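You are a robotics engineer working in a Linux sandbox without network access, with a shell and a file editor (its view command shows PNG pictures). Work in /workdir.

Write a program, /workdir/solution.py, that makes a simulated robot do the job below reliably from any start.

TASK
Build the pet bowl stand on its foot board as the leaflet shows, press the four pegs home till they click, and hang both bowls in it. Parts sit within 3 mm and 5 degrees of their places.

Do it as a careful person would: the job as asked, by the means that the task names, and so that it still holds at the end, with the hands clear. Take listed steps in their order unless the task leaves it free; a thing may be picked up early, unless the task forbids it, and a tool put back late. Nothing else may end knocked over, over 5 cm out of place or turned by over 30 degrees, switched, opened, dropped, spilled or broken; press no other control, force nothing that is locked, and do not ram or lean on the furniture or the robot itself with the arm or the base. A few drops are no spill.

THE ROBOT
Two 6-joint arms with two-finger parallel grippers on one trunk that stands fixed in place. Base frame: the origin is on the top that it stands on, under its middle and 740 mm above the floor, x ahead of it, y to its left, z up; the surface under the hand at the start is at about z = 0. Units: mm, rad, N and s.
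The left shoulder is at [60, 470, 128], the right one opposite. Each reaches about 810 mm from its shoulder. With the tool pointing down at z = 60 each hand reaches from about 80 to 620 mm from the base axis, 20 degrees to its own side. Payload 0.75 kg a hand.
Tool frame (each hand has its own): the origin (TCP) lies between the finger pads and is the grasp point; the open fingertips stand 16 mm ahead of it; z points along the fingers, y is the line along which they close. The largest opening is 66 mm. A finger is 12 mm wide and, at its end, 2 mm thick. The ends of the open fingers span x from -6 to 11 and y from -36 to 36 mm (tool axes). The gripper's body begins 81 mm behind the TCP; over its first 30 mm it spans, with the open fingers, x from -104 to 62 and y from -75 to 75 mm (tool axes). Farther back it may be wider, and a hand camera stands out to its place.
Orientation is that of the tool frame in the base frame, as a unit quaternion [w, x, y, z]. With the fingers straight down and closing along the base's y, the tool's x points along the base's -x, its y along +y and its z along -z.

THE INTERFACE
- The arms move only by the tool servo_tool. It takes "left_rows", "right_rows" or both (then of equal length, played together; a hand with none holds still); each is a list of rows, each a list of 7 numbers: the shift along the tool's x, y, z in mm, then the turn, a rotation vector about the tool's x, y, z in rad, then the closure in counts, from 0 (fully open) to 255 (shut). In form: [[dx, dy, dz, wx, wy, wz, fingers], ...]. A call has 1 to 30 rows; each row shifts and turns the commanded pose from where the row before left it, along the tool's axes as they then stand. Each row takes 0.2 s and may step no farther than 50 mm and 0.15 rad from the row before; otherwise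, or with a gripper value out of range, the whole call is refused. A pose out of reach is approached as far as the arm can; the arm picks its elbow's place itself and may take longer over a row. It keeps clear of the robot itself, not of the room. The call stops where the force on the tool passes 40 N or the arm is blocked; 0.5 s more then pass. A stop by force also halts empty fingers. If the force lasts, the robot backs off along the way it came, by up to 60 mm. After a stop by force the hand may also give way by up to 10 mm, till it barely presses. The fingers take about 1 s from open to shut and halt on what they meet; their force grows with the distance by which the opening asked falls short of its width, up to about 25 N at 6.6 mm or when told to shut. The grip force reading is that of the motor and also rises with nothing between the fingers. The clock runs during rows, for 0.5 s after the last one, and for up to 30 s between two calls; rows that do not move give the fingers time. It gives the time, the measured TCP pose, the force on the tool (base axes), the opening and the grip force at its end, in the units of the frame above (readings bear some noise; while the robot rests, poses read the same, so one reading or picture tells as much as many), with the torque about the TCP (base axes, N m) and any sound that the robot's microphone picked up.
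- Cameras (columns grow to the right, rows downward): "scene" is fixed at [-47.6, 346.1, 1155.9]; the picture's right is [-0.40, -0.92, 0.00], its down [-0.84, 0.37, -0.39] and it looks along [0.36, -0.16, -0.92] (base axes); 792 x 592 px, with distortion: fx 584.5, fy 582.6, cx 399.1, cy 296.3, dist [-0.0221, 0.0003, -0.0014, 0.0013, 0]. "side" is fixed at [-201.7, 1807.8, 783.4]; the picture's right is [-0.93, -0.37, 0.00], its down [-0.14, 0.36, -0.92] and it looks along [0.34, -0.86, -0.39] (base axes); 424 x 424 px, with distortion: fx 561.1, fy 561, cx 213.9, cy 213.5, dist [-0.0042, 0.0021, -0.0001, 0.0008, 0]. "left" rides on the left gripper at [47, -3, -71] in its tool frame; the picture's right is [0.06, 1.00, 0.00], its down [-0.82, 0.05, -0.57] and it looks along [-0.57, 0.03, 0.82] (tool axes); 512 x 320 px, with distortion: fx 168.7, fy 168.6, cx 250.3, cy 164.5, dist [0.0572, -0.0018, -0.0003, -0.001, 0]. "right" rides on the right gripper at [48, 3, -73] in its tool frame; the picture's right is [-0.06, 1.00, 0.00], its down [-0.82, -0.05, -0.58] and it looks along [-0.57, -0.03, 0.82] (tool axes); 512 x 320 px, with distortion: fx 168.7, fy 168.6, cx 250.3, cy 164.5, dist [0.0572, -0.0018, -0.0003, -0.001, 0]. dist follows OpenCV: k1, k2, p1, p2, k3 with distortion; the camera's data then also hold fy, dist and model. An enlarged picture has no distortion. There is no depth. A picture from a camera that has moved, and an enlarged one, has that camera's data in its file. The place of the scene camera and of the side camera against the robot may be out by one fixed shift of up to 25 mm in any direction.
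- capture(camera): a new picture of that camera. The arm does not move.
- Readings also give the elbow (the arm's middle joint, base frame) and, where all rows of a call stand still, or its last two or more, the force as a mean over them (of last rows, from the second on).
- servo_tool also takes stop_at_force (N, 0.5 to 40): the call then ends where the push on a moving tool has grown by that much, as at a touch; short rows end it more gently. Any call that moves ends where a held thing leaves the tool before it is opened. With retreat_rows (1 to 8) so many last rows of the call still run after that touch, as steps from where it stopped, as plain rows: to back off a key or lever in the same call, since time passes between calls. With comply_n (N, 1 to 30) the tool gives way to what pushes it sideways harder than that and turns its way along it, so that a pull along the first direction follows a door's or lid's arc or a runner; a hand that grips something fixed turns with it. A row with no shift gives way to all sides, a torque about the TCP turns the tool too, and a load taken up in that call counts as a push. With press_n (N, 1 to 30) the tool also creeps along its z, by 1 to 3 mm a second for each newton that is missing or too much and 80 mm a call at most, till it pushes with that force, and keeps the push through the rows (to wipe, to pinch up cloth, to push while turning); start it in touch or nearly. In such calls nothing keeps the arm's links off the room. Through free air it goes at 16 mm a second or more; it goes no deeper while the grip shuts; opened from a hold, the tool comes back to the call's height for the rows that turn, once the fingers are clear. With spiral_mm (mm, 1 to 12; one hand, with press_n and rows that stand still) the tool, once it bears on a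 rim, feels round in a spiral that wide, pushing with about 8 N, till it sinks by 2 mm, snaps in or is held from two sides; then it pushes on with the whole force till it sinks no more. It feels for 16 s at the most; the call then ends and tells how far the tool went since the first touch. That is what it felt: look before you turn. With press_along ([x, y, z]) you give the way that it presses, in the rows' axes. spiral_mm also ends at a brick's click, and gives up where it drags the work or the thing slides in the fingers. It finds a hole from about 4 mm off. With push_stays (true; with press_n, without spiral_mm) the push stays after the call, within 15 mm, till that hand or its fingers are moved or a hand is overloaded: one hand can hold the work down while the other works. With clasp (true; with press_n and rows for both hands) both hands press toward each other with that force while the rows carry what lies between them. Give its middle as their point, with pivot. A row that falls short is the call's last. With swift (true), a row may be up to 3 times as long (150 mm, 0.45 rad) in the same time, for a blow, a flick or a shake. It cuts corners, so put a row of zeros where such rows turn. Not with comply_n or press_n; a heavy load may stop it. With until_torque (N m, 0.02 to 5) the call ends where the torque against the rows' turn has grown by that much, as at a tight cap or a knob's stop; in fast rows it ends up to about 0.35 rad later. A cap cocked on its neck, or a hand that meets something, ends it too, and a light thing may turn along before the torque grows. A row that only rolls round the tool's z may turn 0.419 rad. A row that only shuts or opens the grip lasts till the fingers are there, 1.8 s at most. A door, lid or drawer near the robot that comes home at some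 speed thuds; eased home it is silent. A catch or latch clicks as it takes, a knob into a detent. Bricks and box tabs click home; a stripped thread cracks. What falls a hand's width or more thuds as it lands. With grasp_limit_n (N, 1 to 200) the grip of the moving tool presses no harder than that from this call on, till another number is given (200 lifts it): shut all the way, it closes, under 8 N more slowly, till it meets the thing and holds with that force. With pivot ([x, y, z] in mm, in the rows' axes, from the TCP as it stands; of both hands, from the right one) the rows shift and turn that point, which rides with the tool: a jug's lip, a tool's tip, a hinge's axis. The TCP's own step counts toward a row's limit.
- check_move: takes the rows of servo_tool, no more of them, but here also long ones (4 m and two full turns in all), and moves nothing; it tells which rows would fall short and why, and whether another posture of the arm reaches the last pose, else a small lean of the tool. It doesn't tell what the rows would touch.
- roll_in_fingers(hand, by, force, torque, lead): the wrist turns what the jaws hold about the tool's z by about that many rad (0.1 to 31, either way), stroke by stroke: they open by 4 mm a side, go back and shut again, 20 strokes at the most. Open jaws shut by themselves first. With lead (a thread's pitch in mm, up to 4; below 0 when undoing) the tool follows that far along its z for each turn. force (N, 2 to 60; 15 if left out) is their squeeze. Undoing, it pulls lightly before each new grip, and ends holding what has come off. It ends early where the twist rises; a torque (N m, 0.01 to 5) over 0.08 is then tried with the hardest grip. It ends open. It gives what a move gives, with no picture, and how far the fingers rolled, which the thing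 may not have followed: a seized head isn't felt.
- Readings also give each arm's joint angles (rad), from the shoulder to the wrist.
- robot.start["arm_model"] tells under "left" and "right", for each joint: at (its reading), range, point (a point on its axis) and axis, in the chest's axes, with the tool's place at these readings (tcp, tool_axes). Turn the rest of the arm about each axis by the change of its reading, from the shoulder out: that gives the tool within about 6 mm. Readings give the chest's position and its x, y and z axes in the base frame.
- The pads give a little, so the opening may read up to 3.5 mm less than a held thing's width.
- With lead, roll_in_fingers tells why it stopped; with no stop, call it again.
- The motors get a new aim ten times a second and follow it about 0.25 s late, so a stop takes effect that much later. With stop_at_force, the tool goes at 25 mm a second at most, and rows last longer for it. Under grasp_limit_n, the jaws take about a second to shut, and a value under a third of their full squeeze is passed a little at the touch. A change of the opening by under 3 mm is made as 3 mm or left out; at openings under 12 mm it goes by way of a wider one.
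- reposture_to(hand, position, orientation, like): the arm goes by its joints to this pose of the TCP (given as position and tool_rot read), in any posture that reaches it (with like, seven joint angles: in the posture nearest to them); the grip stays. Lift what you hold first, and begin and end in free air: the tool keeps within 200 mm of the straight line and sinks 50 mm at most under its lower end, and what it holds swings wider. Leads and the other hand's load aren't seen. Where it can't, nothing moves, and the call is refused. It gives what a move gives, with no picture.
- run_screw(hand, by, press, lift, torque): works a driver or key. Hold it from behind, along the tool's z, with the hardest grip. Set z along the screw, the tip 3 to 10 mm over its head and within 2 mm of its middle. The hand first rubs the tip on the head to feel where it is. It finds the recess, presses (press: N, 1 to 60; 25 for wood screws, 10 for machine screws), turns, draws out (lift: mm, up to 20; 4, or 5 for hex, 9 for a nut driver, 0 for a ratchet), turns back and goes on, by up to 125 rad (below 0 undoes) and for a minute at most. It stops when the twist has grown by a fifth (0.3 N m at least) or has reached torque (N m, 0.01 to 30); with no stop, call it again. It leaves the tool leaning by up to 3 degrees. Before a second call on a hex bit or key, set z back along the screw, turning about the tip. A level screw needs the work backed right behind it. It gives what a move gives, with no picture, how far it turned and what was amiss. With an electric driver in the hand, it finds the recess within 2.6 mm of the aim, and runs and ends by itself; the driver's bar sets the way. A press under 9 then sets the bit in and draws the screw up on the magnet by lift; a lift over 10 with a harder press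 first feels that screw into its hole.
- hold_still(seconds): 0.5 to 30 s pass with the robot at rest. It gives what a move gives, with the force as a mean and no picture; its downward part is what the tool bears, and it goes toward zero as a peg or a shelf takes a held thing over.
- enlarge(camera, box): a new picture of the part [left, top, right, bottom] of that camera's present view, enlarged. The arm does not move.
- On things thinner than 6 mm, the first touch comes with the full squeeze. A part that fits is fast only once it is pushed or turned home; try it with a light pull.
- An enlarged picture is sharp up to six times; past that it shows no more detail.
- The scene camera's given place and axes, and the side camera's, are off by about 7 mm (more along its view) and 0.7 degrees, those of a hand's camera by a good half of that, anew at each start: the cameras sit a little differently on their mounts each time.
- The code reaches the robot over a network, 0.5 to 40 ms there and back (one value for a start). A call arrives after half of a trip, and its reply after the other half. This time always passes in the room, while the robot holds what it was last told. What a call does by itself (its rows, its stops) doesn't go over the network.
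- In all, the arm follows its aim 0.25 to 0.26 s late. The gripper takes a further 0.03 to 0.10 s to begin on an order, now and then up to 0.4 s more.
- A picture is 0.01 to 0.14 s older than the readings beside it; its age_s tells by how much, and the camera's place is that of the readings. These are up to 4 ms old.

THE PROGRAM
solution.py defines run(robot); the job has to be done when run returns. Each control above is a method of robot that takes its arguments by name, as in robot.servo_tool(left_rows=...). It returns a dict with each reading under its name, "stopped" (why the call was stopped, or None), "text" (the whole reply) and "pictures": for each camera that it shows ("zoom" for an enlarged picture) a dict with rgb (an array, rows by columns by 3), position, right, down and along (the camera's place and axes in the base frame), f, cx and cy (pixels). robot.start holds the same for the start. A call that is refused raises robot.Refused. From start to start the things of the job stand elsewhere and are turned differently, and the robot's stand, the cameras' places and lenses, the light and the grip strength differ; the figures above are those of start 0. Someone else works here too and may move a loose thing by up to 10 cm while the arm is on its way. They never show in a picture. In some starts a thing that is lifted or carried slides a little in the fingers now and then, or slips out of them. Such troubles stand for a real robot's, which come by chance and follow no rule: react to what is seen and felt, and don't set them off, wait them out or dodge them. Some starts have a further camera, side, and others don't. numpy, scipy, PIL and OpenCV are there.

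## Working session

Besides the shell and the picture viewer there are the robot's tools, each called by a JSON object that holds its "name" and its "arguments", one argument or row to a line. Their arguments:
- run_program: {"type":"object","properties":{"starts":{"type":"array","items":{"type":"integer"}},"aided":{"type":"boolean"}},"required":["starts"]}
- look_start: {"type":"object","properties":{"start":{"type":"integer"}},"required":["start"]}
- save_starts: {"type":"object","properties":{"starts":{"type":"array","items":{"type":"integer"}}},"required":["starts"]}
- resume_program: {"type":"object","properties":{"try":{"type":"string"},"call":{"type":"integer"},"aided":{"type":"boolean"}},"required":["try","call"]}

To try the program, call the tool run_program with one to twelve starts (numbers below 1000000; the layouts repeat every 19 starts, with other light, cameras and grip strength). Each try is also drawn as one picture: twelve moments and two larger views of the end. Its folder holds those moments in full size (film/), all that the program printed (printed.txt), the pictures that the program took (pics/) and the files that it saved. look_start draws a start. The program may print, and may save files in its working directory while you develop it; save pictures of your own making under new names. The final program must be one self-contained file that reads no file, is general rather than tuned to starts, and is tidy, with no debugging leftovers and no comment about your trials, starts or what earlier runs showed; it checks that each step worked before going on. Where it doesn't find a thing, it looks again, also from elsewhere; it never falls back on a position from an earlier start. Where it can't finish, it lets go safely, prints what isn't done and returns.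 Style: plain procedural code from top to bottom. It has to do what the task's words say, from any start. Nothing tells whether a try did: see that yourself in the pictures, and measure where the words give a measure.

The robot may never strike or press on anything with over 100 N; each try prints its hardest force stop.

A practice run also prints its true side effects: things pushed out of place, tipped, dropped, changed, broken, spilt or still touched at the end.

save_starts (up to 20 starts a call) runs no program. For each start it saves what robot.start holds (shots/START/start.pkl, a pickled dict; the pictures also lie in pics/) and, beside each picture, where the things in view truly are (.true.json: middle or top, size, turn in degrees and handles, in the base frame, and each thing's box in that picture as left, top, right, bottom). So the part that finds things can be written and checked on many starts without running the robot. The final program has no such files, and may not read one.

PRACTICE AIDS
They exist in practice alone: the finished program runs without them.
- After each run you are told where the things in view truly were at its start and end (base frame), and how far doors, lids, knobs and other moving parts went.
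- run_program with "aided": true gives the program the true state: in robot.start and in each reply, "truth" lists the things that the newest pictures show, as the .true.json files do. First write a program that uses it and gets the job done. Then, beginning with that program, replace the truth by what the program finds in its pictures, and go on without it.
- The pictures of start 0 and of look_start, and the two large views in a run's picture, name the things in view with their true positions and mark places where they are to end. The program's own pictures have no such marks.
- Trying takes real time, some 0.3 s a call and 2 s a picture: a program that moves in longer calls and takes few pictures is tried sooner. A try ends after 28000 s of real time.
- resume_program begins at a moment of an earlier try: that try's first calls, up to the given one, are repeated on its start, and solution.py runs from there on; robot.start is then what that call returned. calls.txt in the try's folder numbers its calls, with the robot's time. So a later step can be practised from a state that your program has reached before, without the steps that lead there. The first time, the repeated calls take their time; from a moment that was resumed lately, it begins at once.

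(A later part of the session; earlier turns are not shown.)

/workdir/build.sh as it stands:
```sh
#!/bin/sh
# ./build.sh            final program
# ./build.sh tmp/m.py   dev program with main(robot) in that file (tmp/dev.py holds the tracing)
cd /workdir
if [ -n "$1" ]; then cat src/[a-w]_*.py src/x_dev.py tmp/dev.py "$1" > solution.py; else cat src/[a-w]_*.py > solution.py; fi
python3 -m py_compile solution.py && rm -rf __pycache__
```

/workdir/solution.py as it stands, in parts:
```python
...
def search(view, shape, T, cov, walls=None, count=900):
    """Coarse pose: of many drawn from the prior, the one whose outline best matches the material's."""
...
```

```bash
cd /workdir && cat src/h_move.py src/l_run.py
```

```text
# ---------------------------------------------------------------- moving joints that stick

STIFFNESS = np.array([43., 265, 227, 10.4, 37, 10.4])
LAG_MEAN = np.array([[0, 0, 2.5, 0], [0, -20, 9, 6], [-2.5, 0, 7.5, 0], [0, 0, 2.5, 0], [0, 0, 3, 0], [0, 0, 2.5, 0]]) * 1e-3
LAG_SPREAD = np.array([[2, 0, 2, 0], [6, 6, 4, 4], [4, 3, 3, 2], [3, 0, 2, 0], [3, 0, 2, 0], [3, 0, 2, 0]]) * 1e-3
LAG_DRIFT = np.array([1, 3, 2.5, 2, 2.5, 1.5]) * 1e-3
RESTING = np.array([-0.5, -0.7, 2.05, 0, 1.6, 0])
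PARKED = np.array([-1.75, 0.3, 0.78, 0, 1.7, 0])
Q_LOW = np.maximum(Q_MIN + 0.1, [-9, -9, 0.35, -9, 0.25, -9])


def lag_terms(q, ways):
    """A joint trails its command by a sag and, the way it moves, by friction; both grow with the reach."""
    fore = FORE * np.sin(q[1] + q[2])
    reach = np.array([0, (UPPER * np.sin(q[1] + CRANK) + fore) / 400, fore / 300, 0, 0, 0])
    return np.column_stack([np.ones(6), reach, ways, ways * reach])


def lag(hand, q, ways):
    return (lag_terms(q, ways) * arms[hand]['lag']).sum(1)


def learn_lag(hand, aim, ways, travel):
    arm = arms[hand]
    terms, miss = lag_terms(arm['q'], ways), aim - arm['q'] - lag(hand, arm['q'], ways)
    for j, (h, P) in enumerate(zip(terms, arm['lag cov'])):
        P[0, 0] += LAG_DRIFT[j] ** 2 * min(1.0, 0.03 + travel / 150)
        if ways[j]:
            gain = P @ h / (h @ P @ h + 2e-3 ** 2)
            arm['lag'][j] += gain * np.clip(miss[j], -0.012, 0.012)
            P -= np.outer(gain, h @ P)


def note_reply(reply):
    state['reply'] = reply
    state['clicks'] += any(sound in str(reply.get('heard')) for sound in ('snap', 'click'))
    for hand, arm in arms.items():
        note_joints(hand, read_joints(reply, hand))
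        arm['width'] = reply[hand + '_gripper_width']


def play(aims, **options):
    """Commands each hand through its list of joint angles; tells why the call stopped, if it did."""
    poses = {hand: [arms[hand]['aim']] + [fk(hand, q) for q in qs] for hand, qs in aims.items()}
    rows = {hand: [] for hand in aims}
    for i in range(max(map(len, aims.values()))):
        ends = {hand: (P[min(i, len(P) - 1)], P[min(i + 1, len(P) - 1)]) for hand, P in poses.items()}
        n = 1 + int(max(np.max(np.divide(gap(A, B), (49, 8.4))) for A, B in ends.values()))
        for hand, (A, B) in ends.items():
            for k in range(n):
                step = untwist(inv(blend(A, B, k / n)) @ blend(A, B, (k + 1) / n))
                rows[hand].append([float(v) for v in step] + [arms[hand]['closure']])
    for first in range(0, max(map(len, rows.values())), 30):
        reply = state['robot'].servo_tool(**{hand + '_rows': r[first:first + 30] for hand, r in rows.items()}, **options)
        note_reply(reply)
        if reply['stopped'] or any('out of reach' in key for key in reply):
            for hand in aims:
                arms[hand].update(aim=read_pose(reply, hand), adrift=True)
            return reply['stopped'] or 'fell short'
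    for hand, P in poses.items():
        arms[hand]['aim'] = P[-1]
    return None


def reset_command(hand):
    """In free air, makes the arm's commanded pose known again."""
    arm = arms[hand]
    q = arm['q'] + lag(hand, arm['q'], np.zeros(6))
    T = fk(hand, q)
    x, y, z, w = Rotation.from_matrix(T[:3, :3]).as_quat()
    try:
        note_reply(state['robot'].reposture_to(hand=hand, position=T[:3, 3].tolist(), orientation=[float(v) for v in (w, x, y, z)],
                                               like=np.insert(q, 2, 0).tolist()))
        arm.update(aim=T, adrift=False)
    except state['robot'].Refused:
        arm['lag cov'][:, 0, 0] += 0.01 ** 2


def paced(hand, path, pace):
    """Commands for a path of true joint angles, eased in and out, and the way each joint ends up moving."""
    path = np.array([joints(hand)] + list(path)) - arms[hand]['offsets']
    poses = [fk(hand, q) for q in path]
    along = np.r_[0, np.cumsum([np.max(np.divide(gap(A, B), (46, 7.8))) + 1e-9 for A, B in zip(poses, poses[1:])])]
    n = int(np.ceil(along[-1] / pace + 1.2))
    speed = np.minimum(1, np.minimum((np.arange(n) + 1) / 1.7, (n - np.arange(n)) / 2.7))
    qs = np.column_stack([np.interp(np.r_[0, np.cumsum(speed)] / speed.sum(), along / along[-1], column) for column in path.T])
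    ways = np.sign(np.diff(qs, axis=0)) * (np.abs(np.diff(qs, axis=0)) > 3e-4)
    aims = [q + lag(hand, q, way) for q, way in zip(qs[1:], ways)]
    return aims + aims[-1:], ways[-1] * (np.abs(qs[-1] - qs[max(0, n - 3)]) > 0.008)


def follow(paths, pace=1.0, free=True, **options):
    """Moves each hand along its path; only in free air does this teach the lags."""
    plans = {hand: paced(hand, path, pace) for hand, path in paths.items()}
    before = {hand: locate(hand) for hand in paths}
    stopped = play({hand: aims for hand, (aims, _) in plans.items()}, **options)
    for hand, (aims, ways) in plans.items():
        if free and not stopped:
            learn_lag(hand, aims[-1], ways, gap(before[hand], locate(hand))[0])
    return stopped


def flange_goal(hand, T):
    return inv(things[hand + ' base']['T']) @ T @ inv(things[hand]['T'])


def solve(hand, T, near=None, margin=0.12):
    """True joint angles for a tool pose, well within the limits and away from the singular postures."""
    q = ik(hand, flange_goal(hand, T), near)
    if q is None or (q < Q_MIN + margin).any() or (q > Q_MAX - margin).any() or q[2] < 0.3 + 1.5 * margin or q[4] < 2.5 * margin:
        return None
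    return q


def straight(hand, q, A, B, margin=0.12):
    """The joint path that takes the tool in a line from A, where the arm is at q, to B."""
    path, n = [], 1 + int(np.max(np.divide(gap(A, B), (15, 5))))
    for i in range(n):
        last, q = q, solve(hand, blend(A, B, (i + 1) / n), q, margin)
        if q is None or np.abs(q - last).max() > 0.4:
            return None
        path.append(q)
    return path


def slide(hand, T, pace=0.5, **options):
    """Moves the tool in a line to T; tells what went wrong, if anything."""
    path = straight(hand, joints(hand), locate(hand), T, 0.03)
    return follow({hand: path}, pace, **options) if path else 'out of reach'


def shortfall(hand, T, point):
    now = locate(hand)
    return np.r_[apply(T, point) - apply(now, point), rotvec(T @ inv(now))]


def settle(hand, T, point, within, tries=5):
    """Nudges the joints till a point of the tool is where T puts it, to within (level mm, height mm, tilt and turn in degrees)."""
    arm, boost = arms[hand], np.zeros(6)
    limit = np.r_[within[0], within[0], within[1], np.radians([within[2], within[2], within[3]])]
    for attempt in range(tries + 1):
        miss = shortfall(hand, T, point)
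        good = np.abs(miss) < limit
        if good.all() or attempt == tries:
            return good.all()
        J, q = jacobian(hand, joints(hand), point), arm['q']
        step = np.zeros(6)
        if not good[3:].all():
            step = np.linalg.solve(J, miss)
            step[3:] *= np.abs(step[3:]) > 0.5 * limit[3:].min()
        if good[2]:
            miss[2] = 0
        step[:3] = np.linalg.solve(J[:3, :3], miss[:3] - J[:3, 3:] @ step[3:])
        step[:3] *= np.abs(step[:3]) * np.linalg.norm(J[:3, :3] / limit[:3, None], axis=0) > 0.4
        step *= min(1.0, 0.06 / np.abs(step).max(initial=1e-9))
        ways = np.sign(step)
        aim = q + step + lag(hand, q, ways) + ways * np.maximum(boost * ways, 0)
        if play({hand: [aim, aim]}):
            return False
        moved = (arm['q'] - q) * ways > 0.001
        boost = np.where(moved, 0, ways * (np.maximum(boost * ways, 0) + 0.0015))
        learn_lag(hand, aim, ways * moved, 0)


def set_fingers(hand, width):
    arms[hand]['closure'] = int(np.clip(round((66 - width) / 0.2588), 0, 255))


def grip(hand, width):
    """Opens or shuts the fingers with the arm at rest, and tells the opening they come to."""
    set_fingers(hand, width)
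    note_reply(state['robot'].servo_tool(**{hand + '_rows': [[0, 0, 0, 0, 0, 0, arms[hand]['closure']]]}))
    return arms[hand]['width']


# ---------------------------------------------------------------- finding a free way

def load_of(hand):
    return (held(hand), things[held(hand)]['T']) if held(hand) else None


def obstacles(hand):
    return walls_of(room_bodies([held(hand)]) + arm_bodies(OTHER[hand]))


def off_pedestal(hand, q, width, enough=40.0):
    """How far a hand is, by the robot's own readings, from the space round its pedestal that the robot keeps it out of."""
    T = pose(-SHOULDER[hand]) @ fk(hand, q - arms[hand]['offsets'])
    return enough if np.linalg.norm(T[:2, 3]) > 320 else clearance(hand_bodies(T, width), walls_of(KEEP_OUT), enough)


def room_at(hand, q, walls, width=None, load=None, enough=40.0):
    """The clearance of an arm at q; its upper arm, which starts at its own pedestal, is left out."""
    width = arms[hand]['width'] if width is None else width
    room = clearance([b for b in arm_bodies(hand, q, width, load) if b[0] is not UPPER_ARM], walls, enough)
    return min(room, 10 + off_pedestal(hand, q, width, enough))


def route(hand, goal):
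    """A joint path to the goal that keeps clear of everything: the direct one, or one arched over it."""
    start, walls, load = joints(hand), obstacles(hand), load_of(hand)
    width = max(arms[hand]['width'], 0 if load else 66 - 0.2588 * arms[hand]['closure'])
    ends = [room_at(hand, q, walls, width, load) for q in (start, goal)]
    tips = [fk(hand, q)[:3, 3] for q in (start, goal)]
    n = 8 + int(np.abs((goal - start) * [500, 500, 400, 200, 200, 120]).max() / 20)
    s, rng = np.linspace(0, 1, n + 1)[1:, None], np.random.default_rng(1)
    arch = np.minimum(1, np.minimum(s, 1 - s) / 0.3)
    arch = arch * (2 - arch)
    bulges = [np.array([0, -a, -b, 0, 0, 0]) for a, b in ((0, 0), (0.08, 0.05), (0.16, 0.1), (0.3, 0.1), (0.3, -0.15), (0.45, 0.2), (0.6, -0.1))]
    bulges += list(rng.normal([0, -0.35, 0, 0, 0, 0], [0.3, 0.25, 0.3, 0.3, 0.3, 0.3], (40, 6)))
    low, high = np.min([Q_LOW, start, goal], 0) - 1e-6, np.max([Q_MAX - 0.14, start, goal], 0) + 1e-6
    for wanted in (25, 12):
        for i, bulge in enumerate(bulges):
            share = s if i == 0 else s * s * (3 - 2 * s)
            path = start + share * (goal - start) + arch * bulge
            if (path < low).any() or (path > high).any():
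                continue
            for q in path[rng.permutation(n)]:
                tip = fk(hand, q)[:3, 3]
                need = min([wanted] + [end - 2 + 0.15 * np.linalg.norm(tip - p) for end, p in zip(ends, tips)])
                if room_at(hand, q, walls, width, load, need + 1) < need:
                    break
            else:
                return list(path)
    return None


def travel(hand, goal):
    """Takes an arm through free air to true joint angles; tells what went wrong, if anything."""
    if goal is None:
        return 'out of reach'
    if arms[hand]['adrift'] and room_at(hand, joints(hand), obstacles(hand), None, load_of(hand)) > 15:
        reset_command(hand)
    if np.abs(goal - joints(hand)).max() < 0.02:
        return None
    path = route(hand, goal)
    if not path and min(np.abs(RESTING - q).max() for q in (joints(hand), goal)) > 0.2 and not travel(hand, RESTING):
        path = route(hand, goal)
    return follow({hand: path}) if path else 'no free way'


def withdraw(posture, hands=tuple(SIDE)):
    """Takes the arms, together if that is safe, to a posture out of the way."""
    hands = [hand for hand in hands if np.abs(posture - joints(hand)).max() > 0.15]
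    paths = {hand: route(hand, posture) for hand in hands if not arms[hand]['adrift']}
    if len(paths) == 2 and all(paths.values()) and all(min(SIDE[h] * -fk(h, q)[1, 3] for q in paths[h]) > 120 for h in SIDE):
        follow(paths)
    for hand in hands + hands[:1]:
        if np.abs(posture - joints(hand)).max() > 0.15:
            travel(hand, posture)


# ---------------------------------------------------------------- the job

STEPS = {'pick': pick, 'pass': pass_on, 'put down': put_down, 'place': place}


def gather_anywhere(view, kinds):
    """Enters missing parts that lie on the bench, on the board or on the top."""
    for base, kind in itertools.product([None] + [name for name in parts('board', 'top') if not things[name]['lost']], kinds):
        if not base or SHAPES[kind]['material'] not in ('board', SHAPES[base]['material']):
            gather(view, [kind], base)


def look_for(kinds):
    """Searches till no part of these kinds is missing: from above with the arms out of the way, then with the hands' cameras."""
    for posture in (PARKED, RESTING):
        gather_anywhere(survey(posture), kinds)
        if not any(map(missing, kinds)):
            return
    for hand in SIDE:
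        tried, middle = [], np.array([330, -250.0 * SIDE[hand], 0])
        for target in [locate(name)[:3, 3] for name in parts('board')] * 3 + [middle + (x, y, 0) for x in (-130, 130) for y in (-170, 170)]:
            q = viewpoint(hand, target, 300, tried) if any(map(missing, kinds)) else None
            if not travel(hand, q):
                tried.append(q)
                view = take_picture(hand, target + np.array(list(itertools.product((-150, 150), (-150, 150), [0]))), 3, 1.2)
                for name in nearby(hand, 3):
                    observe(view, name, least=0.7)
                gather_anywhere(view, kinds)
        withdraw(RESTING, [hand])


def kind_due():
    return next((seat['kind'] for index, seat in enumerate(SEATS) if index not in state['seated']), None)


def next_step():
    """Plans for the part in hand, else for one that the stand would hem in, else for those whose turn it is, the hardest to get first."""
    in_hand = [held(hand) for hand in SIDE if held(hand)]
    early = [name for name in loose_parts('long rail', 'end rail', 'cross rail', 'peg', 'bowl')
             if not in_hand and len(state['seated']) == 1 and things[name]['handled'] < 2 and hemmed_in(name)]
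    due = loose_parts(kind_due())
    urgent = [name for name in due if not in_hand and len(due) > 1 and hemmed_in(name, True)]
    for names in [in_hand] if in_hand else [[name] for name in early] + [urgent, due]:
        for squeeze in (0, 3, 6) if names else ():
            step = plan(names, squeeze)
            if step:
                return step
    return None


def free_hands():
    for hand in SIDE:
        if held(hand):
            set_aside(hand)


def carry_out(step):
    """Does a step. After a mishap, that way is shunned, and what may have moved is looked at again.

    A part that is missing where it seemed to have gone astray may be in its seat after all."""
    name = step.get('name') or held(step['hand'])
    trouble = STEPS[step['do']](step)
    things[name]['handled'] += step['do'] in ('pass', 'put down')
    if trouble:
        state['mishaps'][step['blame']] = shunned(*step['blame']) + (0.05 if trouble == 'lies otherwise' else 0.5)
    hand, index = things[name].get('left in') or (None, 0)
    if things[name]['lost'] and step['do'] == 'pick' and index not in state['seated']:
        hang(name, 'board', inv(locate('board')) @ seat_pose(index), doubt(1, 1), lost=False)
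        book(hand, name, index)
    if things[name]['lost']:
        look_for([kind_of(name)])
    elif trouble and step['do'] == 'place':
        survey()


def build():
    """Fills the seats in the leaflet's order, planning each step afresh from what is known."""
    searches = 0
    while kind_due() and sum(state['mishaps'].values()) < 15 and searches < 3:
        step = next_step()
        searches = 0 if step else searches + 1
        if step:
            carry_out(step)
        else:
            free_hands()
            look_for([kind_due()])


def run(robot):
    begin(robot)
    try:
        look_for([kind for kind in SHAPES if kind != 'holder'])
        if not missing('board') and all(calibrate(hand) or calibrate(hand) for hand in SIDE):
            note_ground()
            build()
    except robot.Refused as refusal:
        print('The robot refused a call:', refusal)
    free_hands()
    withdraw(RESTING)
    left = [seat['kind'] for index, seat in enumerate(SEATS) if index not in state['seated']]
    print('Not built in: ' + ', '.join(left) if left else 'The stand is built and both bowls hang in it.')
```

```bash
cd /workdir && ./build.sh && wc -l solution.py && python3 - <<'E'
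import ast,re,collections
s=open('solution.py').read()
t=ast.parse(s)
defs=[n.name for n in t.body if isinstance(n,ast.FunctionDef)]
print('dups',[k for k,v in collections.Counter(defs).items() if v>1])
glob=[x.id for n in t.body if isinstance(n,ast.Assign) for tg in n.targets for x in ast.walk(tg) if isinstance(x,ast.Name)]
loads=collections.Counter(x.id for x in ast.walk(t) if isinstance(x,ast.Name) and isinstance(x.ctx,ast.Load))
print('unused',[d for d in defs+glob if not loads[d]])
import builtins
known=set(defs+glob)|set(dir(builtins))|{'functools','itertools','cv2','np','Rotation'}
for f in t.body:
    if isinstance(f,ast.FunctionDef):
        st={x.id for x in ast.walk(f) if isinstance(x,ast.Name) and isinstance(x.ctx,ast.Store)}|{a.arg for x in ast.walk(f) if isinstance(x,ast.arguments) for a in x.args+x.kwonlyargs+([x.vararg] if x.vararg else [])+([x.kwarg] if x.kwarg else [])}
        st|={x.name for x in ast.walk(f) if isinstance(x,(ast.FunctionDef,ast.ExceptHandler)) and x is not f and x.name}
        ld={x.id for x in ast.walk(f) if isinstance(x,ast.Name) and isinstance(x.ctx,ast.Load)}
        u=[v for v in st-ld if v!='_']
        if u: print(f.name,'unused local',u)
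        m=ld-st-known
        if m: print(f.name,'undefined',m)
for i,l in enumerate(s.split('\n'),1):
    if re.search(r'print\(|open\(|pickle|truth|debug|trial|\bstart \d|TODO|imwrite',l): print(i,l[:170])
print(max(len(l) for l in s.split('\n')))
E
grep -n '#' solution.py | cut -c1-150; head -12 solution.py
```

```text
2589 solution.py
dups []
unused ['run']
edge_support unused local ['N']
2585         print('The robot refused a call:', refusal)
2589     print('Not built in: ' + ', '.join(left) if left else 'The stand is built and both bowls hang in it.')
164
8:# ---------------------------------------------------------------- poses (mm, 4 x 4 matrices)
94:# ---------------------------------------------------------------- the arms' kinematics
160:# ---------------------------------------------------------------- six-sided solids, for clearance and for lines of sight
230:# ---------------------------------------------------------------- shapes as edge points
325:# ---------------------------------------------------------------- pictures
589:# ---------------------------------------------------------------- the parts (origin in the middle, z up as built)
660:# rests: the ways it can lie on the bench; twins: turns that look alike from afar; same: turns that change nothing.
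692:# ---------------------------------------------------------------- finding the parts from above
844:# ---------------------------------------------------------------- where everything is: one Kalman filter over a tree of frames
988:# ---------------------------------------------------------------- looking
1068:# ---------------------------------------------------------------- moving joints that stick
1243:# ---------------------------------------------------------------- finding a free way
1320:# ---------------------------------------------------------------- the survey, and getting to know the arms
1518:# ---------------------------------------------------------------- where the parts belong, and how they can be held
1608:# ---------------------------------------------------------------- planning a part's way into its seat
1844:# ---------------------------------------------------------------- taking hold, passing on and letting go
2021:# ---------------------------------------------------------------- fitting a part into its seat
2489:# ---------------------------------------------------------------- the job
import functools
import itertools

import cv2
import numpy as np
from scipy.spatial.transform import Rotation

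# ---------------------------------------------------------------- poses (mm, 4 x 4 matrices)

EX, EY, EZ = np.eye(3)
```

```bash
cd /workdir && cat src/k_skill.py | sed -n 1,330p
```

```text
# ---------------------------------------------------------------- taking hold, passing on and letting go

def in_grip(name, shift, turn):
    """A spread given along and about the axes of the tool that holds a part. What is held by a curved edge rocks as well as swings."""
    rocks = {'top': EX, 'bowl': EX, 'peg': (EX + EZ) / 4}.get(kind_of(name), 0)
    return spread(things[name]['T'], shift, np.maximum(turn, rocks * turn[1]), pose(PINCH))


def sight(camera, name, slack):
    """Takes a close picture of a part, to correct where it and the things around it are."""
    view = take_picture(camera, corners_of(name, 20), 4)
    seen = recheck(view, name, slack)
    if seen and camera in SIDE:
        for other in nearby(camera, 3):
            if other != name:
                observe(view, other, least=0.7)
    return seen, view


def close_in(hand, name, grasp, opening):
    """Brings the open fingers round a part, looking on the way; tells what went wrong, if anything."""
    set_fingers(hand, opening)
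    planned = locate(name) @ grasp['T']
    trouble = travel(hand, solve(hand, backed(planned, STANDOFF), None, 0.05))
    for distance in (22, 0):
        if trouble:
            return trouble
        seen, view = sight(hand, name, spread(locate(name), (12, 12, 2), (2, 2, 8)))
        if seen is None:
            seen, view = sight('scene', name, spread(locate(name), (12, 12, 1), (1, 1, 8)))
        if seen is False:
            return 'not there'
        turned_over = seen and distance and 'twins' in SHAPES[kind_of(name)] and settle_twin(view, name)
        if turned_over or (not things[name]['parent'] and np.divide(gap(planned, locate(name) @ grasp['T']), (12, 12)).max() > 1):
            return 'lies otherwise'
        trouble = slide(hand, backed(locate(name) @ grasp['T'], distance + 2), 0.4 if distance else 0.15)
    if trouble:
        return trouble
    sight(hand, name, doubt(3, 3))
    settle(hand, locate(name) @ grasp['T'], PINCH, (1.5, 1.2, 2.5, 2.5))
    return 'cannot get at it' if np.linalg.norm(shortfall(hand, locate(name) @ grasp['T'], PINCH)[:3]) > 7 else None


def take(hand, name, grasp):
    """Shuts the fingers on a part and lets it ride with the hand; tells if they met it."""
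    if abs(grip(hand, 0) - grasp['width'] + 1.5) > 4.5:
        return False
    rehang(name, hand, 0)
    rolls = grasp.get('rolls', np.eye(4))
    things[name]['T'], square = rolls @ things[name]['T'], rolls @ inv(grasp['T'])
    loosen(name, in_grip(name, (1, 4, 1), (4, 2, 4)))
    expect(name, hand, square, spread(square, (50, 0.4, 50), (0.7, 50, 1.2), pose(PINCH)))
    things[name].update({'width': arms[hand]['width'], 'left in': None})
    return True


def back_off(hand, distance=STANDOFF):
    """Draws the open hand back along its fingers."""
    for way in (distance, distance / 2):
        trouble = slide(hand, backed(locate(hand), way), 0.3)
        if trouble != 'out of reach':
            return trouble
    return slide(hand, raised(locate(hand), 30), 0.3)


def still_held(hand):
    """Tells if the fingers still hold their part, and marks it lost if not."""
    name = held(hand)
    if arms[hand]['width'] > min(things[name]['width'] - 4, 0.5 * things[name]['width']):
        return True
    rehang(name, None, 0)
    things[name]['lost'] = True
    return False


def see_load(hand):
    """Looks at how a part sits in the fingers, in which it may have slid and swung."""
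    name = held(hand)
    loosen(name, in_grip(name, (1.5, 0.1, 1.5), (0.1, 2, 0.3)))
    return sight(hand, name, in_grip(name, (7, 0.3, 7), (1, 12, 1)))[0]


def pick(step):
    hand, name = step['hand'], step['name']
    withdraw(RESTING, [OTHER[hand]])
    trouble = close_in(hand, name, step['grasp'], step['opening'])
    if not trouble and not take(hand, name, step['grasp']):
        grip(hand, step['opening'])
        loosen(name, spread(locate(name), (5, 5, 0.5), (0.5, 0.5, 8)))
        trouble = 'missed'
    if trouble:
        if gap(locate(hand), locate(name) @ step['grasp']['T'])[0] < 40:
            back_off(hand)
        things[name]['lost'] = trouble == 'not there'
        return trouble
    trouble = slide(hand, raised(locate(hand), 50), 0.3)
    if not still_held(hand):
        return 'slipped out'
    see_load(hand)
    return trouble


def pass_on(step):
    giver, taker, name = step['hand'], OTHER[step['hand']], held(step['hand'])
    trouble = travel(giver, solve(giver, step['at'] @ inv(things[name]['T']), None, 0.03))
    if not still_held(giver):
        return 'slipped out'
    see_load(giver)
    opening = min(66, step['grasp']['width'] + 24)
    trouble = trouble or close_in(taker, name, step['grasp'], opening)
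    if not trouble and not take(taker, name, step['grasp']):
        grip(taker, opening)
        trouble = 'missed'
    if trouble:
        if gap(locate(taker), locate(name) @ step['grasp']['T'])[0] < 40:
            back_off(taker)
        return trouble
    grip(giver, min(66, arms[giver]['width'] + 24))
    back_off(giver)
    withdraw(RESTING, [giver])
    if not still_held(taker):
        return 'slipped out'
    see_load(taker)
    return None


def let_go(hand, opening, parent):
    """Takes the push off a part, opens the fingers and backs off."""
    name, q = held(hand), arms[hand]['q']
    play({hand: [q + lag(hand, q, np.zeros(6))] * 2})
    rehang(name, parent, 0)
    grip(hand, opening)
    back_off(hand)
    return name


def put_down(step):
    hand, name = step['hand'], held(step['hand'])
    withdraw(RESTING, [OTHER[hand]])
    tool_at = lambda height: raised(step['at'], height) @ inv(things[name]['T'])
    trouble = travel(hand, solve(hand, tool_at(45), None, 0.03))
    if not still_held(hand):
        return 'slipped out'
    see_load(hand)
    trouble = trouble or slide(hand, tool_at(4), 0.2)
    if trouble:
        return trouble
    settle(hand, tool_at(3), PINCH, (6, 1.5, 2, 10), 3)
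    dip(hand, PINCH, locate(name)[2, 3] - step['at'][2, 3] + 1)
    let_go(hand, step['opening'], None)
    loosen(name, spread(locate(name), (2, 2, 2), (3, 3, 4)))
    rest = pose(locate(name)[:3, 3] * [1, 1, 0] + step['at'][2, 3] * EZ, step['at'][:3, :3])
    expect(name, None, rest, spread(rest, (1e3, 1e3, 0.3), (0.5, 0.5, 1e3)))
    if sight(hand, name, spread(rest, (10, 10, 1), (1, 1, 15)))[0] is False:
        things[name]['lost'] = True
    return None


def set_aside(hand):
    """Lays what a hand holds on a free piece of the bench, as flat as it can, however it sits in the fingers."""
    name, rng, found = held(hand), np.random.default_rng(0), []
    walls = walls_of(room_bodies([name])[1:] + arm_bodies(OTHER[hand]))
    for x, y, *lean in rng.uniform((150, -380, -1.6, -1.6), (520, 600, 1.6, 1.6), (2500, 4)):
        T = facing((x, y, 0), (*lean, -1), rng.normal(size=3))
        bodies = part_bodies(name, T @ things[name]['T']) + hand_bodies(T, 66)
        T = raised(T, 3 - min(apply(U, s['skin'])[:, 2].min() for s, U in bodies))
        q = solve(hand, T) if over_ground(name, T @ things[name]['T']) else None
        if q is not None:
            found.append(((T @ things[name]['T'])[2, 3] / 8 + strain(q), T, q))
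    for _, T, q in sorted(found, key=lambda f: f[0]):
        if room_at(hand, q, walls, 66, load_of(hand)) > 25 and not travel(hand, solve(hand, raised(T, 45), q)):
            slide(hand, T, 0.2)
            let_go(hand, min(66, arms[hand]['width'] + 28), None)
            things[name]['lost'] = True
            return


# ---------------------------------------------------------------- fitting a part into its seat

def dip(hand, point, distance):
    """Lowers a point of the tool by the shoulder alone, so that the other joints stay stuck where they are."""
    q = arms[hand]['q']
    start = ik(hand, arms[hand]['aim'], q)
    aim = start.copy()
    aim[1] = max(start[1] + 0.002, q[1] - distance / jacobian(hand, joints(hand), point)[2, 1] + lag(hand, q, np.ones(6))[1])
    return play({hand: [start + share * (aim - start) for share in (0.5, 0.8, 1, 1)]})


def bear_down(hand, T, point, force, rows=4):
    """Commands the tool to T and so much farther that, held up there, it pushes straight down with this force."""
    q, start = solve(hand, T, joints(hand), 0.0), ik(hand, arms[hand]['aim'], arms[hand]['q'])
    if q is None:
        return 'out of reach'
    J = jacobian(hand, q, point)
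    ways = np.sign(np.linalg.solve(J, [0, 0, -1, 0, 0, 0]) * [0, 1, 1, 0, 1, 0])
    aim = q - arms[hand]['offsets'] + lag(hand, q, ways) - force * J[2] / STIFFNESS / 1000
    return play({hand: [start + (aim - start) * min(1.0, (k + 1) / rows) for k in range(rows + 1)]})


def push_of(hand):
    return state['reply'][hand + '_contact_force'][2]


def feet_of(kind):
    """The points of a part that have to find their way down."""
    x, _, z = SHAPES[kind]['half']
    level = {'top': CORNERS, 'bowl': [59 * R[:2, 0] for R in SPINS[::2]]}.get(kind, [(3 - x, 0), (x - 3, 0)] if 'rail' in kind else [(0, 0)])
    return np.c_[level, np.full(len(level), -z)]


def misfit(name, index):
    """How far each foot of a part is from where it belongs, along the seat's axes."""
    return np.array([apply(inv(seat_pose(index, foot)) @ locate(name), foot) - foot for foot in feet_of(kind_of(name))])


def proud(name, index):
    return misfit(name, index)[:, 2]


def over_seat(name, index, height, aside=(0, 0), foot=None, rise=0.0):
    """The tool pose that holds a part so high above its seat; or one foot of a rail, with the other end higher by rise."""
    lean = np.eye(4) if foot is None else pose(foot, rot(EY * rise / (2 * foot[0]))) @ pose(-foot)
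    return seat_pose(index, foot) @ pose((*aside, height)) @ lean @ inv(things[name]['T'])


def watch(hand, name, index, busy, anew=False):
    """Takes an empty hand to where its camera sees a seat from the side (anew: another), past the solids of the busy arm; tells if it could."""
    rng, seat, feet, lens = np.random.default_rng(int(state['reply']['t'])), seat_pose(index), feet_of(kind_of(name)), state['lens'][hand]
    walls, blinds = walls_of(room_bodies()), walls_of(room_bodies([name]) + busy)
    points = apply(seat, np.vstack([feet * [share, share, 1] + EZ * (SEATS[index]['depth'] + up) for share in (1, 0.6) for up in (3, 16)]))
    target, mount, found, best = points.mean(0), things[hand + ' camera']['T'], [], None
    for turn, slope, distance, u, v in rng.uniform((-1.9, 0.3, 200, -1.0, -0.6), (1.9, 0.9, 600, 1.0, 0.2), (1500, 5)):
        back = unit(rot(EZ * turn) @ unit((SHOULDER[hand] - target) * [1, 1, 0]) + EZ * slope)
        eye = facing(target + back * distance, -back, rng.normal(size=3)) @ inv(facing((0, 0, 0), (u, v, 1), EY))
        q = solve(hand, eye @ inv(mount), None, 0.15)
        if q is not None:
            endwise = len(feet) == 2 and (back @ seat[:3, 0]) ** 2
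            same = anew and back @ unit(locate(hand + ' camera')[:3, 3] - target) > 0.87
            found.append((distance / 300 + 2 * (endwise + same) + 0.3 * u * u + strain(q) + 0.3 * np.abs(q - joints(hand)).max(), q, eye))
    for cost, q, eye in sorted(found, key=lambda f: f[0]):
        if best is None or cost < best[0]:
            own = walls_of(hand_bodies(eye @ inv(mount), arms[hand]['width'])[:8], 3)
            seen = in_picture(lens, project(dict(lens, T=eye), points), 20) & ~screened(np.concatenate([blinds, own]), points, eye[:3, 3])
            cost += 4 * (1 - seen.mean())
            if seen.mean() > 0.4 and (best is None or cost < best[0]) and room_at(hand, q, walls) > 35 and room_at(hand, q, walls_of(busy), enough=70) >= 70:
                best = cost, q
    return best is not None and not travel(hand, best[1])


def dragged(other, name):
    """Tells if a held rail reaches into another part, which then gives way to it."""
    return things[name]['parent'] in SIDE and 'rail' in kind_of(name) and clearance(part_bodies(name), walls_of(part_bodies(other))) < -1


def board_slack(shift):
    return spread(locate('board'), (shift, shift, 0), (0, 0, shift / 3))


def judge(view, name, index):
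    """Observes the board, the parts that make a seat and the part for it; in a wide picture, others too. Lists which were found."""
    verdicts, mates = [], [state['seated'][m] for m, _ in SEATS[index]['mates']]
    for other in dict.fromkeys(['board'] + mates + [name] + view['others']):
        if other == 'board' and kind_of(name) == 'leg':
            verdicts.append((other, recheck(view, other, board_slack(3), None, 0.68)))
        elif other == name and kind_of(name) == 'peg':
            seen = observe(view, name, least=0.75)
            verdicts.append((name, None if seen and end_on(apply(inv(locate(name)), view['T'][:3, 3])) else seen))
        elif other in ('board', name) or not dragged(other, name):
            verdicts.append((other, observe(view, other, least=0.65)))
    return verdicts


def see_fit(name, index, cameras):
    """Looks at a part and its seat together, with each camera that faces them; where they disagree, each gets the first word in turn.

    Tells if the part was seen, and what share of the looks at the stand found it in its place."""
    mouth = [apply(locate('board'), p) + EZ * (SEATS[index]['depth'] - SHAPES[kind_of(name)]['half'][2]) for _, p in SEATS[index]['mates']]
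    points = np.vstack([corners_of(name, 5)] + [np.array(mouth) + 25 * way * e for way in (1, -1) for e in (EX, EY)])
    on_board = lambda: apply(inv(locate('board')), corners_of(name))
    views, outcomes, before, was = [], [], snapshot(), on_board()
    for camera, most in cameras:
        lens, ahead = state['lens'][camera], apply(inv(locate(camera + ' camera')), points)
        if camera not in SIDE or (in_picture(lens, pixels(lens, ahead)) & (np.linalg.norm(ahead, axis=1) < 750)).mean() >= 0.2:
            views.append(dict(take_picture(camera, points, most), others=nearby(camera, 3) * (most == 1)))
    for first in range(max(1, len(views))):
        go_back(*before)
        verdicts = [verdict for view in views[first:] + views[:first] for verdict in judge(view, name, index)]
        moved = np.linalg.norm(on_board() - was, axis=1).max()
        outcomes.append((verdicts.count((name, True)) - moved / 100, snapshot(), verdicts))
        if moved < 2 or (name, False) not in verdicts:
            break
    _, after, verdicts = max(outcomes, key=lambda outcome: outcome[0])
    go_back(*after)
    stand = [seen for other, seen in verdicts if seen is not None and other in state['seated'].values()]
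    return (name, True) in verdicts, np.mean(stand or [1])


def reseat(index):
    """Forgets all about a built-in part but that it is in its seat, with the play that it has there."""
    seat, name = SEATS[index], state['seated'][index]
    if seat['kind'] == 'leg':
        hang(name, 'board', seat['T'].copy(), spread(seat['T'], (0.35, 0.35, 0.15), (0.7, 0.7, 0.8), seat['T'] @ pose(-45 * EZ)))
    elif seat['kind'] == 'top':
        loosen(name, doubt((0.8, 0.8, 0.1), (0.05, 0.05, 0.3)))
    else:
        turn = np.degrees(1 / np.array(SHAPES[seat['kind']]['half']))
        hang(name, 'board', seat['T'].copy(), doubt((1.2, 1.2, 0.2), (0.2 * turn[1], 0.2 * turn[0], min(turn[0], 1.0))))


def shaken(hand, index, shift):
    """Allows for what a touch may have moved: the hand, the board by about this shift, and the parts that make a seat."""
    loosen(hand, WOBBLE)
    loosen('board', board_slack(shift))
    for mate in {m for m, _ in SEATS[index]['mates']} - {0}:
        reseat(mate)


def feel_in(hand, width, force):
    """Presses straight down and feels round for the opening, then takes the push off."""
    row = [0, 0, 0, 0, 0, 0, arms[hand]['closure']]
    note_reply(state['robot'].servo_tool(**{hand + '_rows': [row] * 2}, press_n=force, spiral_mm=width,
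                                         press_along=(-locate(hand)[2, :3]).tolist()))
    reset_command(hand)


def see_held(name, index, cameras, slip=0.0, swing=0.0):
    """Looks at a part held at its seat, allowing for ever more slip and swing in the fingers till it shows; tells if it did."""
    for slip, swing in ((slip, swing), (3, 10), (2, 20)):
```

```bash
cd /workdir && cat src/k_skill.py | sed -n 330,650p
```

```text
    for slip, swing in ((slip, swing), (3, 10), (2, 20)):
        loosen(name, in_grip(name, (slip, slip / 10, slip), (swing / 40, swing, swing / 15)))
        if see_fit(name, index, cameras)[0]:
            return True
    return False


def line_up(hand, name, index, goal, foot):
    """Holds a foot of a part just above where goal() puts it, so that a dip brings it there; tells what went wrong, if anything."""
    length = SHAPES[kind_of(name)]['half'][0]
    within = (0.6, 1.3, min(1.5, np.degrees(1.5 / length)), min(1.5, np.degrees(1.0 / length)))
    for cameras in ([(OTHER[hand], 6), (hand, 1), ('scene', 6)], [(OTHER[hand], 6), (hand, 4)]):
        if not see_held(name, index, cameras) and not (watch(OTHER[hand], name, index, arm_bodies(hand), True) and see_held(name, index, cameras)):
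            return 'out of sight'
        q, point = solve(hand, goal(), joints(hand), 0.0), apply(things[name]['T'], foot)
        if q is None or tilt_of(goal()) > 58:
            return 'swung in the fingers'
        q[1] -= 3.5 / max(120, -jacobian(hand, q, point)[2, 1])
        settle(hand, things[hand + ' base']['T'] @ fk(hand, q) @ things[hand]['T'], point, within)
    return None


def hover(hand, name, index, above, goal, foot, free=False):
    """Takes a held part to the tool pose above, and lines it up from there; tells what went wrong, if anything."""
    trouble = 'swung in the fingers' if tilt_of(above) > 58 else slide(hand, above, 0.15, free=free)
    return trouble or line_up(hand, name, index, goal, foot) if still_held(hand) else 'slipped out'


def held_up(hand, name, index):
    """After a move down, tells which feet have been held up, so that they swung in the fingers: all, if the part is out of sight."""
    before = proud(name, index)
    loosen('board', board_slack(0.5 * (kind_of(name) == 'leg')))
    if not see_held(name, index, [(OTHER[hand], 6), (hand, 1)], 0.7, 4):
        return np.ones(len(before), bool)
    swing = proud(name, index) - before
    return swing - swing.mean() > 1.5


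def feet_out(hand, name, index):
    """After a move down, tells which feet have not gone in, and if one is stuck."""
    stuck = held_up(hand, name, index)
    return proud(name, index) > SEATS[index]['depth'] - np.where(stuck, 6, 2.6), stuck.any()


def lower(hand, name, index, height):
    """Lets a part down in its seat, step by step, till it is at a height or sinks no more; tells which feet are out."""
    stalls, out = 0, np.zeros(len(proud(name, index)), bool)
    while stalls < 3 and not out.any() and proud(name, index).mean() > height + 1.0:
        before = proud(name, index).mean()
        if slide(hand, over_seat(name, index, max(height - 1 - stalls, before - 9)), 0.1, free=False):
            break
        pushes = push_of(hand) > 12
        out, stuck = feet_out(hand, name, index)
        stalls += (proud(name, index).mean() > before - 1) + 2 * pushes + 3 * stuck
    return out


def insert(hand, name, index):
    """From above its seat, lines a leg or a peg up and lowers it in; tells what went wrong, if anything."""
    kind, depth, height = kind_of(name), SEATS[index]['depth'], LET_GO_ABOVE.get(kind_of(name), 0)
    foot = feet_of(kind)[0]
    for attempt in range(8):
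        aside = (rot(EZ * (2.4 * attempt + len(state['mishaps']))) @ EX)[:2] * 0.6 * np.sqrt(max(0, attempt - 1))
        goal = lambda height=depth: over_seat(name, index, height, aside)
        trouble = hover(hand, name, index, goal(depth + 6), goal, foot, not attempt)
        if trouble:
            return trouble
        point = apply(things[name]['T'], foot)
        for _ in range(2):
            if proud(name, index)[0] > depth - 2.8:
                dip(hand, point, proud(name, index)[0] - depth + 4.5)
        if feet_out(hand, name, index)[0].any() and kind == 'leg':
            feel_in(hand, 5, 6)
            if not still_held(hand):
                return 'slipped out'
            shaken(hand, index, 2)
            see_load(hand)
            see_fit(name, index, [(OTHER[hand], 6), (hand, 1), ('scene', 6)])
        if proud(name, index)[0] < depth - 2.6:
            lower(hand, name, index, height)
            if proud(name, index)[0] < (depth - 9 if kind == 'peg' else 5):
                return None
        shaken(hand, index, 0.5)
    return 'does not go in'


def insert_rail(hand, name, index):
    """Puts a rail into its two slots aslant, one end after the other, each with its shoulder held clear.

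    A dip lowers the end farther from the arm's shoulder more, so that end waits higher and goes in last."""
    depth, feet = SEATS[index]['depth'], feet_of(kind_of(name))
    out, misses, (first, second) = np.ones(2, bool), [0, 0], (1.5, 1.1) if kind_of(name) == 'cross rail' else (2.8, 1.7)
    for _ in range(10):
        levers = np.maximum(120, [-jacobian(hand, joints(hand), apply(things[name]['T'], foot))[2, 1] for foot in feet])
        out |= levers > 1.5 * levers[out].min()
        end = levers.argmin() if out.all() else out.argmax()
        ratio = levers[1 - end] / levers[end]
        rise = 3.5 + 5.5 * ratio if out.all() else -max(9, 4 + 4.8 * ratio)
        clear = first * (1 + 0.5 * (misses[end] > 2)) if out.all() else second
        aside = -np.sign(feet[end, 0]) * clear, (0, 0.6, -0.6, 1.4, -1.4, 0, 2.3, -2.3)[misses[end] % 8]
        goal = lambda height=depth: over_seat(name, index, height, aside, feet[end], rise)
        trouble = hover(hand, name, index, goal(depth + 4), goal, feet[end])
        if trouble:
            return trouble
        for _ in range(2):
            if proud(name, index)[end] > depth - 3.5 and push_of(hand) < 10:
                dip(hand, apply(things[name]['T'], feet[end]), proud(name, index)[end] - depth + 5)
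        out = feet_out(hand, name, index)[0]
        misses[end] += out[end]
        if not out.any():
            out = lower(hand, name, index, 2)
            if not out.any():
                return None
        if out[end]:
            shaken(hand, index, 0.3)
            loosen(name, doubt((2.5, 0, 0), 0))
    return 'does not go in'


def lay_on(hand, name, index):
    """Lines the top or a bowl up just above where it is to rest, and lets it down."""
    height, feet = LET_GO_ABOVE.get(kind_of(name), 0), feet_of(kind_of(name))
    for attempt in range(3):
        goal = lambda up=0.5: over_seat(name, index, height + up)
        trouble = hover(hand, name, index, goal(6), goal, feet.mean(0), not attempt)
        if trouble:
            return trouble
        if proud(name, index).min() > height + 1:
            dip(hand, apply(things[name]['T'], feet.mean(0)), proud(name, index).min() - height - 0.3)
        if (np.abs(misfit(name, index)[:, :2]) < 3 * CENTRED[kind_of(name)]).all():
            break
    return None


def pressing_pose(hand, target):
    """The best posture, with its cost, in which a hand's shut fingertips stand on a point; they lean only as far as the reach needs."""
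    out, walls, found = unit((target - SHOULDER[hand]) * [1, 1, 0]), walls_of(room_bodies()), []
    for lean, roll in itertools.product((0, 8, 16, 24, 31, 38), range(0, 360, 45)):
        T = facing(target, out * np.tan(np.radians(lean)) - EZ, np.cross(EZ, out)) @ turned(EZ, roll)
        tip = FINGERTIP - EX * np.clip(30 * T[2, 0], -3.5, 3.5)
        low, high = (solve(hand, raised(T @ pose(-tip), up)) for up in (0, 40))
        if low is not None and high is not None:
            found.append(((lean / 25) ** 2 + strain(high) + 0.1 * np.abs(high - joints(hand)).max(), hand, T @ pose(-tip), tip))
    clear = (f for f in sorted(found, key=lambda f: f[0]) if room_at(hand, solve(hand, raised(f[2], 8)), walls, 0) > 4)
    return next(clear, (np.inf, None, None, None))


def poise(hand, name, index, aimed):
    """Brings the shut fingertips of the better placed hand above a point: that hand, its pose on the point and its tip, or None."""
    _, hand, T, tip = min((pressing_pose(h, aimed) for h in SIDE), key=lambda option: option[0] + 0.4 * (option[1] != hand))
    if hand and room_at(hand, solve(hand, T), walls_of(arm_bodies(OTHER[hand])), 0, enough=70) < 70:
        withdraw(RESTING, [OTHER[hand]])
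    if not hand or travel(hand, solve(hand, raised(T, 40))):
        return None
    see_fit(name, index, [(hand, 1)])
    grip(hand, 0)
    return hand, T, tip


def lift_off(hand):
    slide(hand, raised(locate(hand), 45), 0.2, free=False)
    grip(hand, 66)
    return hand


def press(hand, name, index):
    """Presses straight down on the highest foot of a part with shut fingertips, harder each time, till it is home; tells which hand did it."""
    kind, end = kind_of(name), proud(name, index).argmax()
    x, y, z = feet_of(kind)[end]
    point = np.array((10, -10, -z) if kind == 'leg' else (x - 20 * np.sign(x) * ('rail' in kind), y, -z))
    aimed = apply(locate(name), point)
    ready = poise(hand, name, index, aimed)
    if not ready:
        return hand
    hand, T, tip = ready
    goal = lambda height: pose(apply(locate(name), point) - aimed + EZ * height) @ T
    if not slide(hand, goal(6), 0.15):
        see_fit(name, index, [(hand, 1)])
        settle(hand, goal(3), tip, (1.0, 1.5, 3, 10))
        for force in () if dip(hand, tip, 4) else PUSHES[kind]:
            if bear_down(hand, goal(-proud(name, index)[end]), tip, force) or state['clicks']:
                break
    return lift_off(hand)


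def needed_push(name, index):
    """The level push that the top or a bowl needs most: which feet it is to move, and how far along the seat's axes."""
    modes = [(slice(0, 4), EX), (slice(0, 2), EY), (slice(2, 4), EY)] if name == 'top' else [(slice(None), EX + EY)]
    return max(((feet, -misfit(name, index)[feet].mean(0) * axes) for feet, axes in modes), key=lambda mode: np.linalg.norm(mode[1]))


def centre(hand, name, index):
    """Nudges the top or a bowl toward its place with shut fingertips, from inside its round, looking after each nudge; tells which hand did it."""
    kind, (feet, push) = kind_of(name), needed_push(name, index)
    along = unit(push)
    middle, radius, slope = ((70 * np.sign(feet_of(kind)[feet, 0].mean() + along[0]), 0, 7), 56.5, 0) if kind == 'top' else (20.5 * EZ, 53.3, 0.2)
    wall = [middle + (radius + slope * z) * rot(EZ * a) @ along + EZ * z for a in np.arange(-0.5, 0.5, 0.015) for z in range(-13, 1)]
    way, short = unit(seat_pose(index)[:3, :3] @ along * [1, 1, 0]), lambda: -misfit(name, index)[feet].mean(0) @ along
    ready = poise(hand, name, index, apply(locate(name), middle + 35 * along))
    if not ready:
        return hand
    hand, T, tip = ready
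    goal = lambda reach: pose(reach * way - 8 * EZ) @ T
    fingers = walls_of(hand_bodies(goal(0), 0)[:8])
    touch = lambda: next((s for s in np.arange(-20, 40, 0.2) if heights(fingers, apply(locate(name), wall) - s * way).max(1).min() < 0), 0)
    if not slide(hand, raised(goal(touch() - 7), 16)) and not slide(hand, goal(touch() - 7), 0.15):
        see_fit(name, index, [(hand, 1)])
        reach = touch() + short() - 2
        for _ in range(8):
            settle(hand, goal(reach), tip, (0.5, 2.5, 3, 10), 3)
            loosen(name, doubt((0.8, 0.8, 0), (0, 0, 0.25)))
            if not see_fit(name, index, [(hand, 1), ('scene', 6)])[0] or short() < 0.45 * CENTRED[kind]:
                break
            reach += min(short(), 1.3)
        slide(hand, goal(reach - 8), 0.15)
    return lift_off(hand)


def vagueness(name):
    """How far the height of a part's ends above the board may be out."""
    cov = relative(name, 'board')[2]
    return np.sqrt(cov[2, 2] + cov[4, 4] * SHAPES[kind_of(name)]['half'][0] ** 2)


def inspect(hand, name, index):
    """With the hand off it, finds how a part has come to rest in its seat; tells if it showed there beyond doubt."""
    half, depth, high = np.array(SHAPES[kind_of(name)]['half'][1::-1]), SEATS[index]['depth'], max(0, proud(name, index).mean())
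    shaken(hand, index, 0.7)
    likely = (2, 2, 4) if kind_of(name) == 'bowl' else (1 + (name == 'top'), 0.7 * high, 1 + 0.6 * high)
    for play, height, fall in (likely, (likely[0] + 2, depth / 2, 2 + depth / 3)):
        if depth:
            hang(name, 'board', inv(locate('board')) @ raised(seat_pose(index), height), 0)
        loosen(name, doubt((play, play, fall), np.minimum(np.degrees(np.r_[fall / half, play / half[1]]), (1.5 * play, 5 * play, 2 * play))))
        seen = see_fit(name, index, [(OTHER[hand], 6), (hand, 1), ('scene', 6)])[0]
        if (not seen or vagueness(name) > 0.9) and watch(hand, name, index, arm_bodies(OTHER[hand])):
            seen |= see_fit(name, index, [(hand, 1), (hand, 6)])[0]
        if seen and vagueness(name) < 1.5:
            return True
    return False


def astray(name, index):
    """Tells if a part lies beside its seat or on it, has sunk past it or is turned the wrong way.

    A rail whose tenon has gone down beside its slot shows by spreading the frame."""
    kind, high = kind_of(name), proud(name, index)
    if 'rail' in kind and misfit(name, index)[:, 0] @ (1, -1) > 2.4:
        return True
    if 'twins' in SHAPES[kind] and any(settle_twin(take_picture(c, corners_of(name, 5), 4), name) for c in ('scene', *SIDE)):
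        return True
    off = np.abs(misfit(name, index)[:, :2]).max(0) - 0.2 * high.max()
    return (off > LEEWAY[kind]).any() or high.max() > max(SEATS[index]['depth'] - 3, 4) or high.mean() < -4


def make_sure(hand, name, index):
    """Checks a part that has been let go in its seat, and presses or nudges it home; tells what is wrong, if anything.

    Before a part counts as astray, it is looked at from another side."""
    kind, doubted, presses = kind_of(name), False, 0
    for attempt in range(8 if kind in CENTRED else 5):
        seen = inspect(hand, name, index)
        if not seen or astray(name, index):
            if doubted:
                things[name]['lost'] = not seen
                return 'not in its seat'
            doubted = True
            watch(hand, name, index, arm_bodies(OTHER[hand]), True)
            shaken(hand, index, 3)
        elif kind == 'peg' or (kind in PUSHES and proud(name, index).max() > min(2.6, 1.5 + (kind == 'bowl') + 0.5 * presses)):
            hand, presses = press(hand, name, index), presses + 1
            if kind == 'peg' and state['clicks']:
                return None
        elif kind in CENTRED and np.linalg.norm(needed_push(name, index)[1]) > CENTRED[kind] * (1 + 0.1 * attempt):
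            hand = centre(hand, name, index)
        else:
            return None
    return 'does not go home'


def book(hand, name, index):
    """Counts a part as built in, once it is surely home; else tells what is wrong."""
    trouble = make_sure(hand, name, index)
    if trouble:
        rehang(name, None, 0)
    else:
        state['seated'][index] = name
        reseat(index)
    return trouble


def place(step):
    hand, index, name = step['hand'], step['seat'], held(step['hand'])
    kind, depth = kind_of(name), SEATS[index]['depth']
    state['clicks'] = 0
    turn_frame(name, step['turn'])
    withdraw(RESTING, [OTHER[hand]])
    trouble = travel(hand, solve(hand, over_seat(name, index, depth + 30), None, 0.03))
    if not still_held(hand):
        return 'slipped out'
    if trouble:
        return trouble
    shaken(hand, index, 0)
    see_load(hand)
    low = solve(hand, over_seat(name, index, depth / 2), joints(hand), 0.0)
    watch(OTHER[hand], name, index, arm_bodies(hand, low) + arm_bodies(hand))
    if see_fit(name, index, [(hand, 1), ('scene', 6), (OTHER[hand], 1)])[1] < 0.3 and step['blame'] not in state['mishaps']:
        return 'the stand is not where it was'
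    trouble = (insert_rail if 'rail' in kind else insert if kind in ('leg', 'peg') else lay_on)(hand, name, index)
    if trouble:
        if held(hand):
            slide(hand, raised(locate(hand), depth + 25 - proud(name, index).min()), 0.15, free=False)
            shaken(hand, index, 1)
        return trouble
    let_go(hand, step['opening'], 'board')
    things[name]['left in'] = hand, index
    return book(hand, name, index)
```

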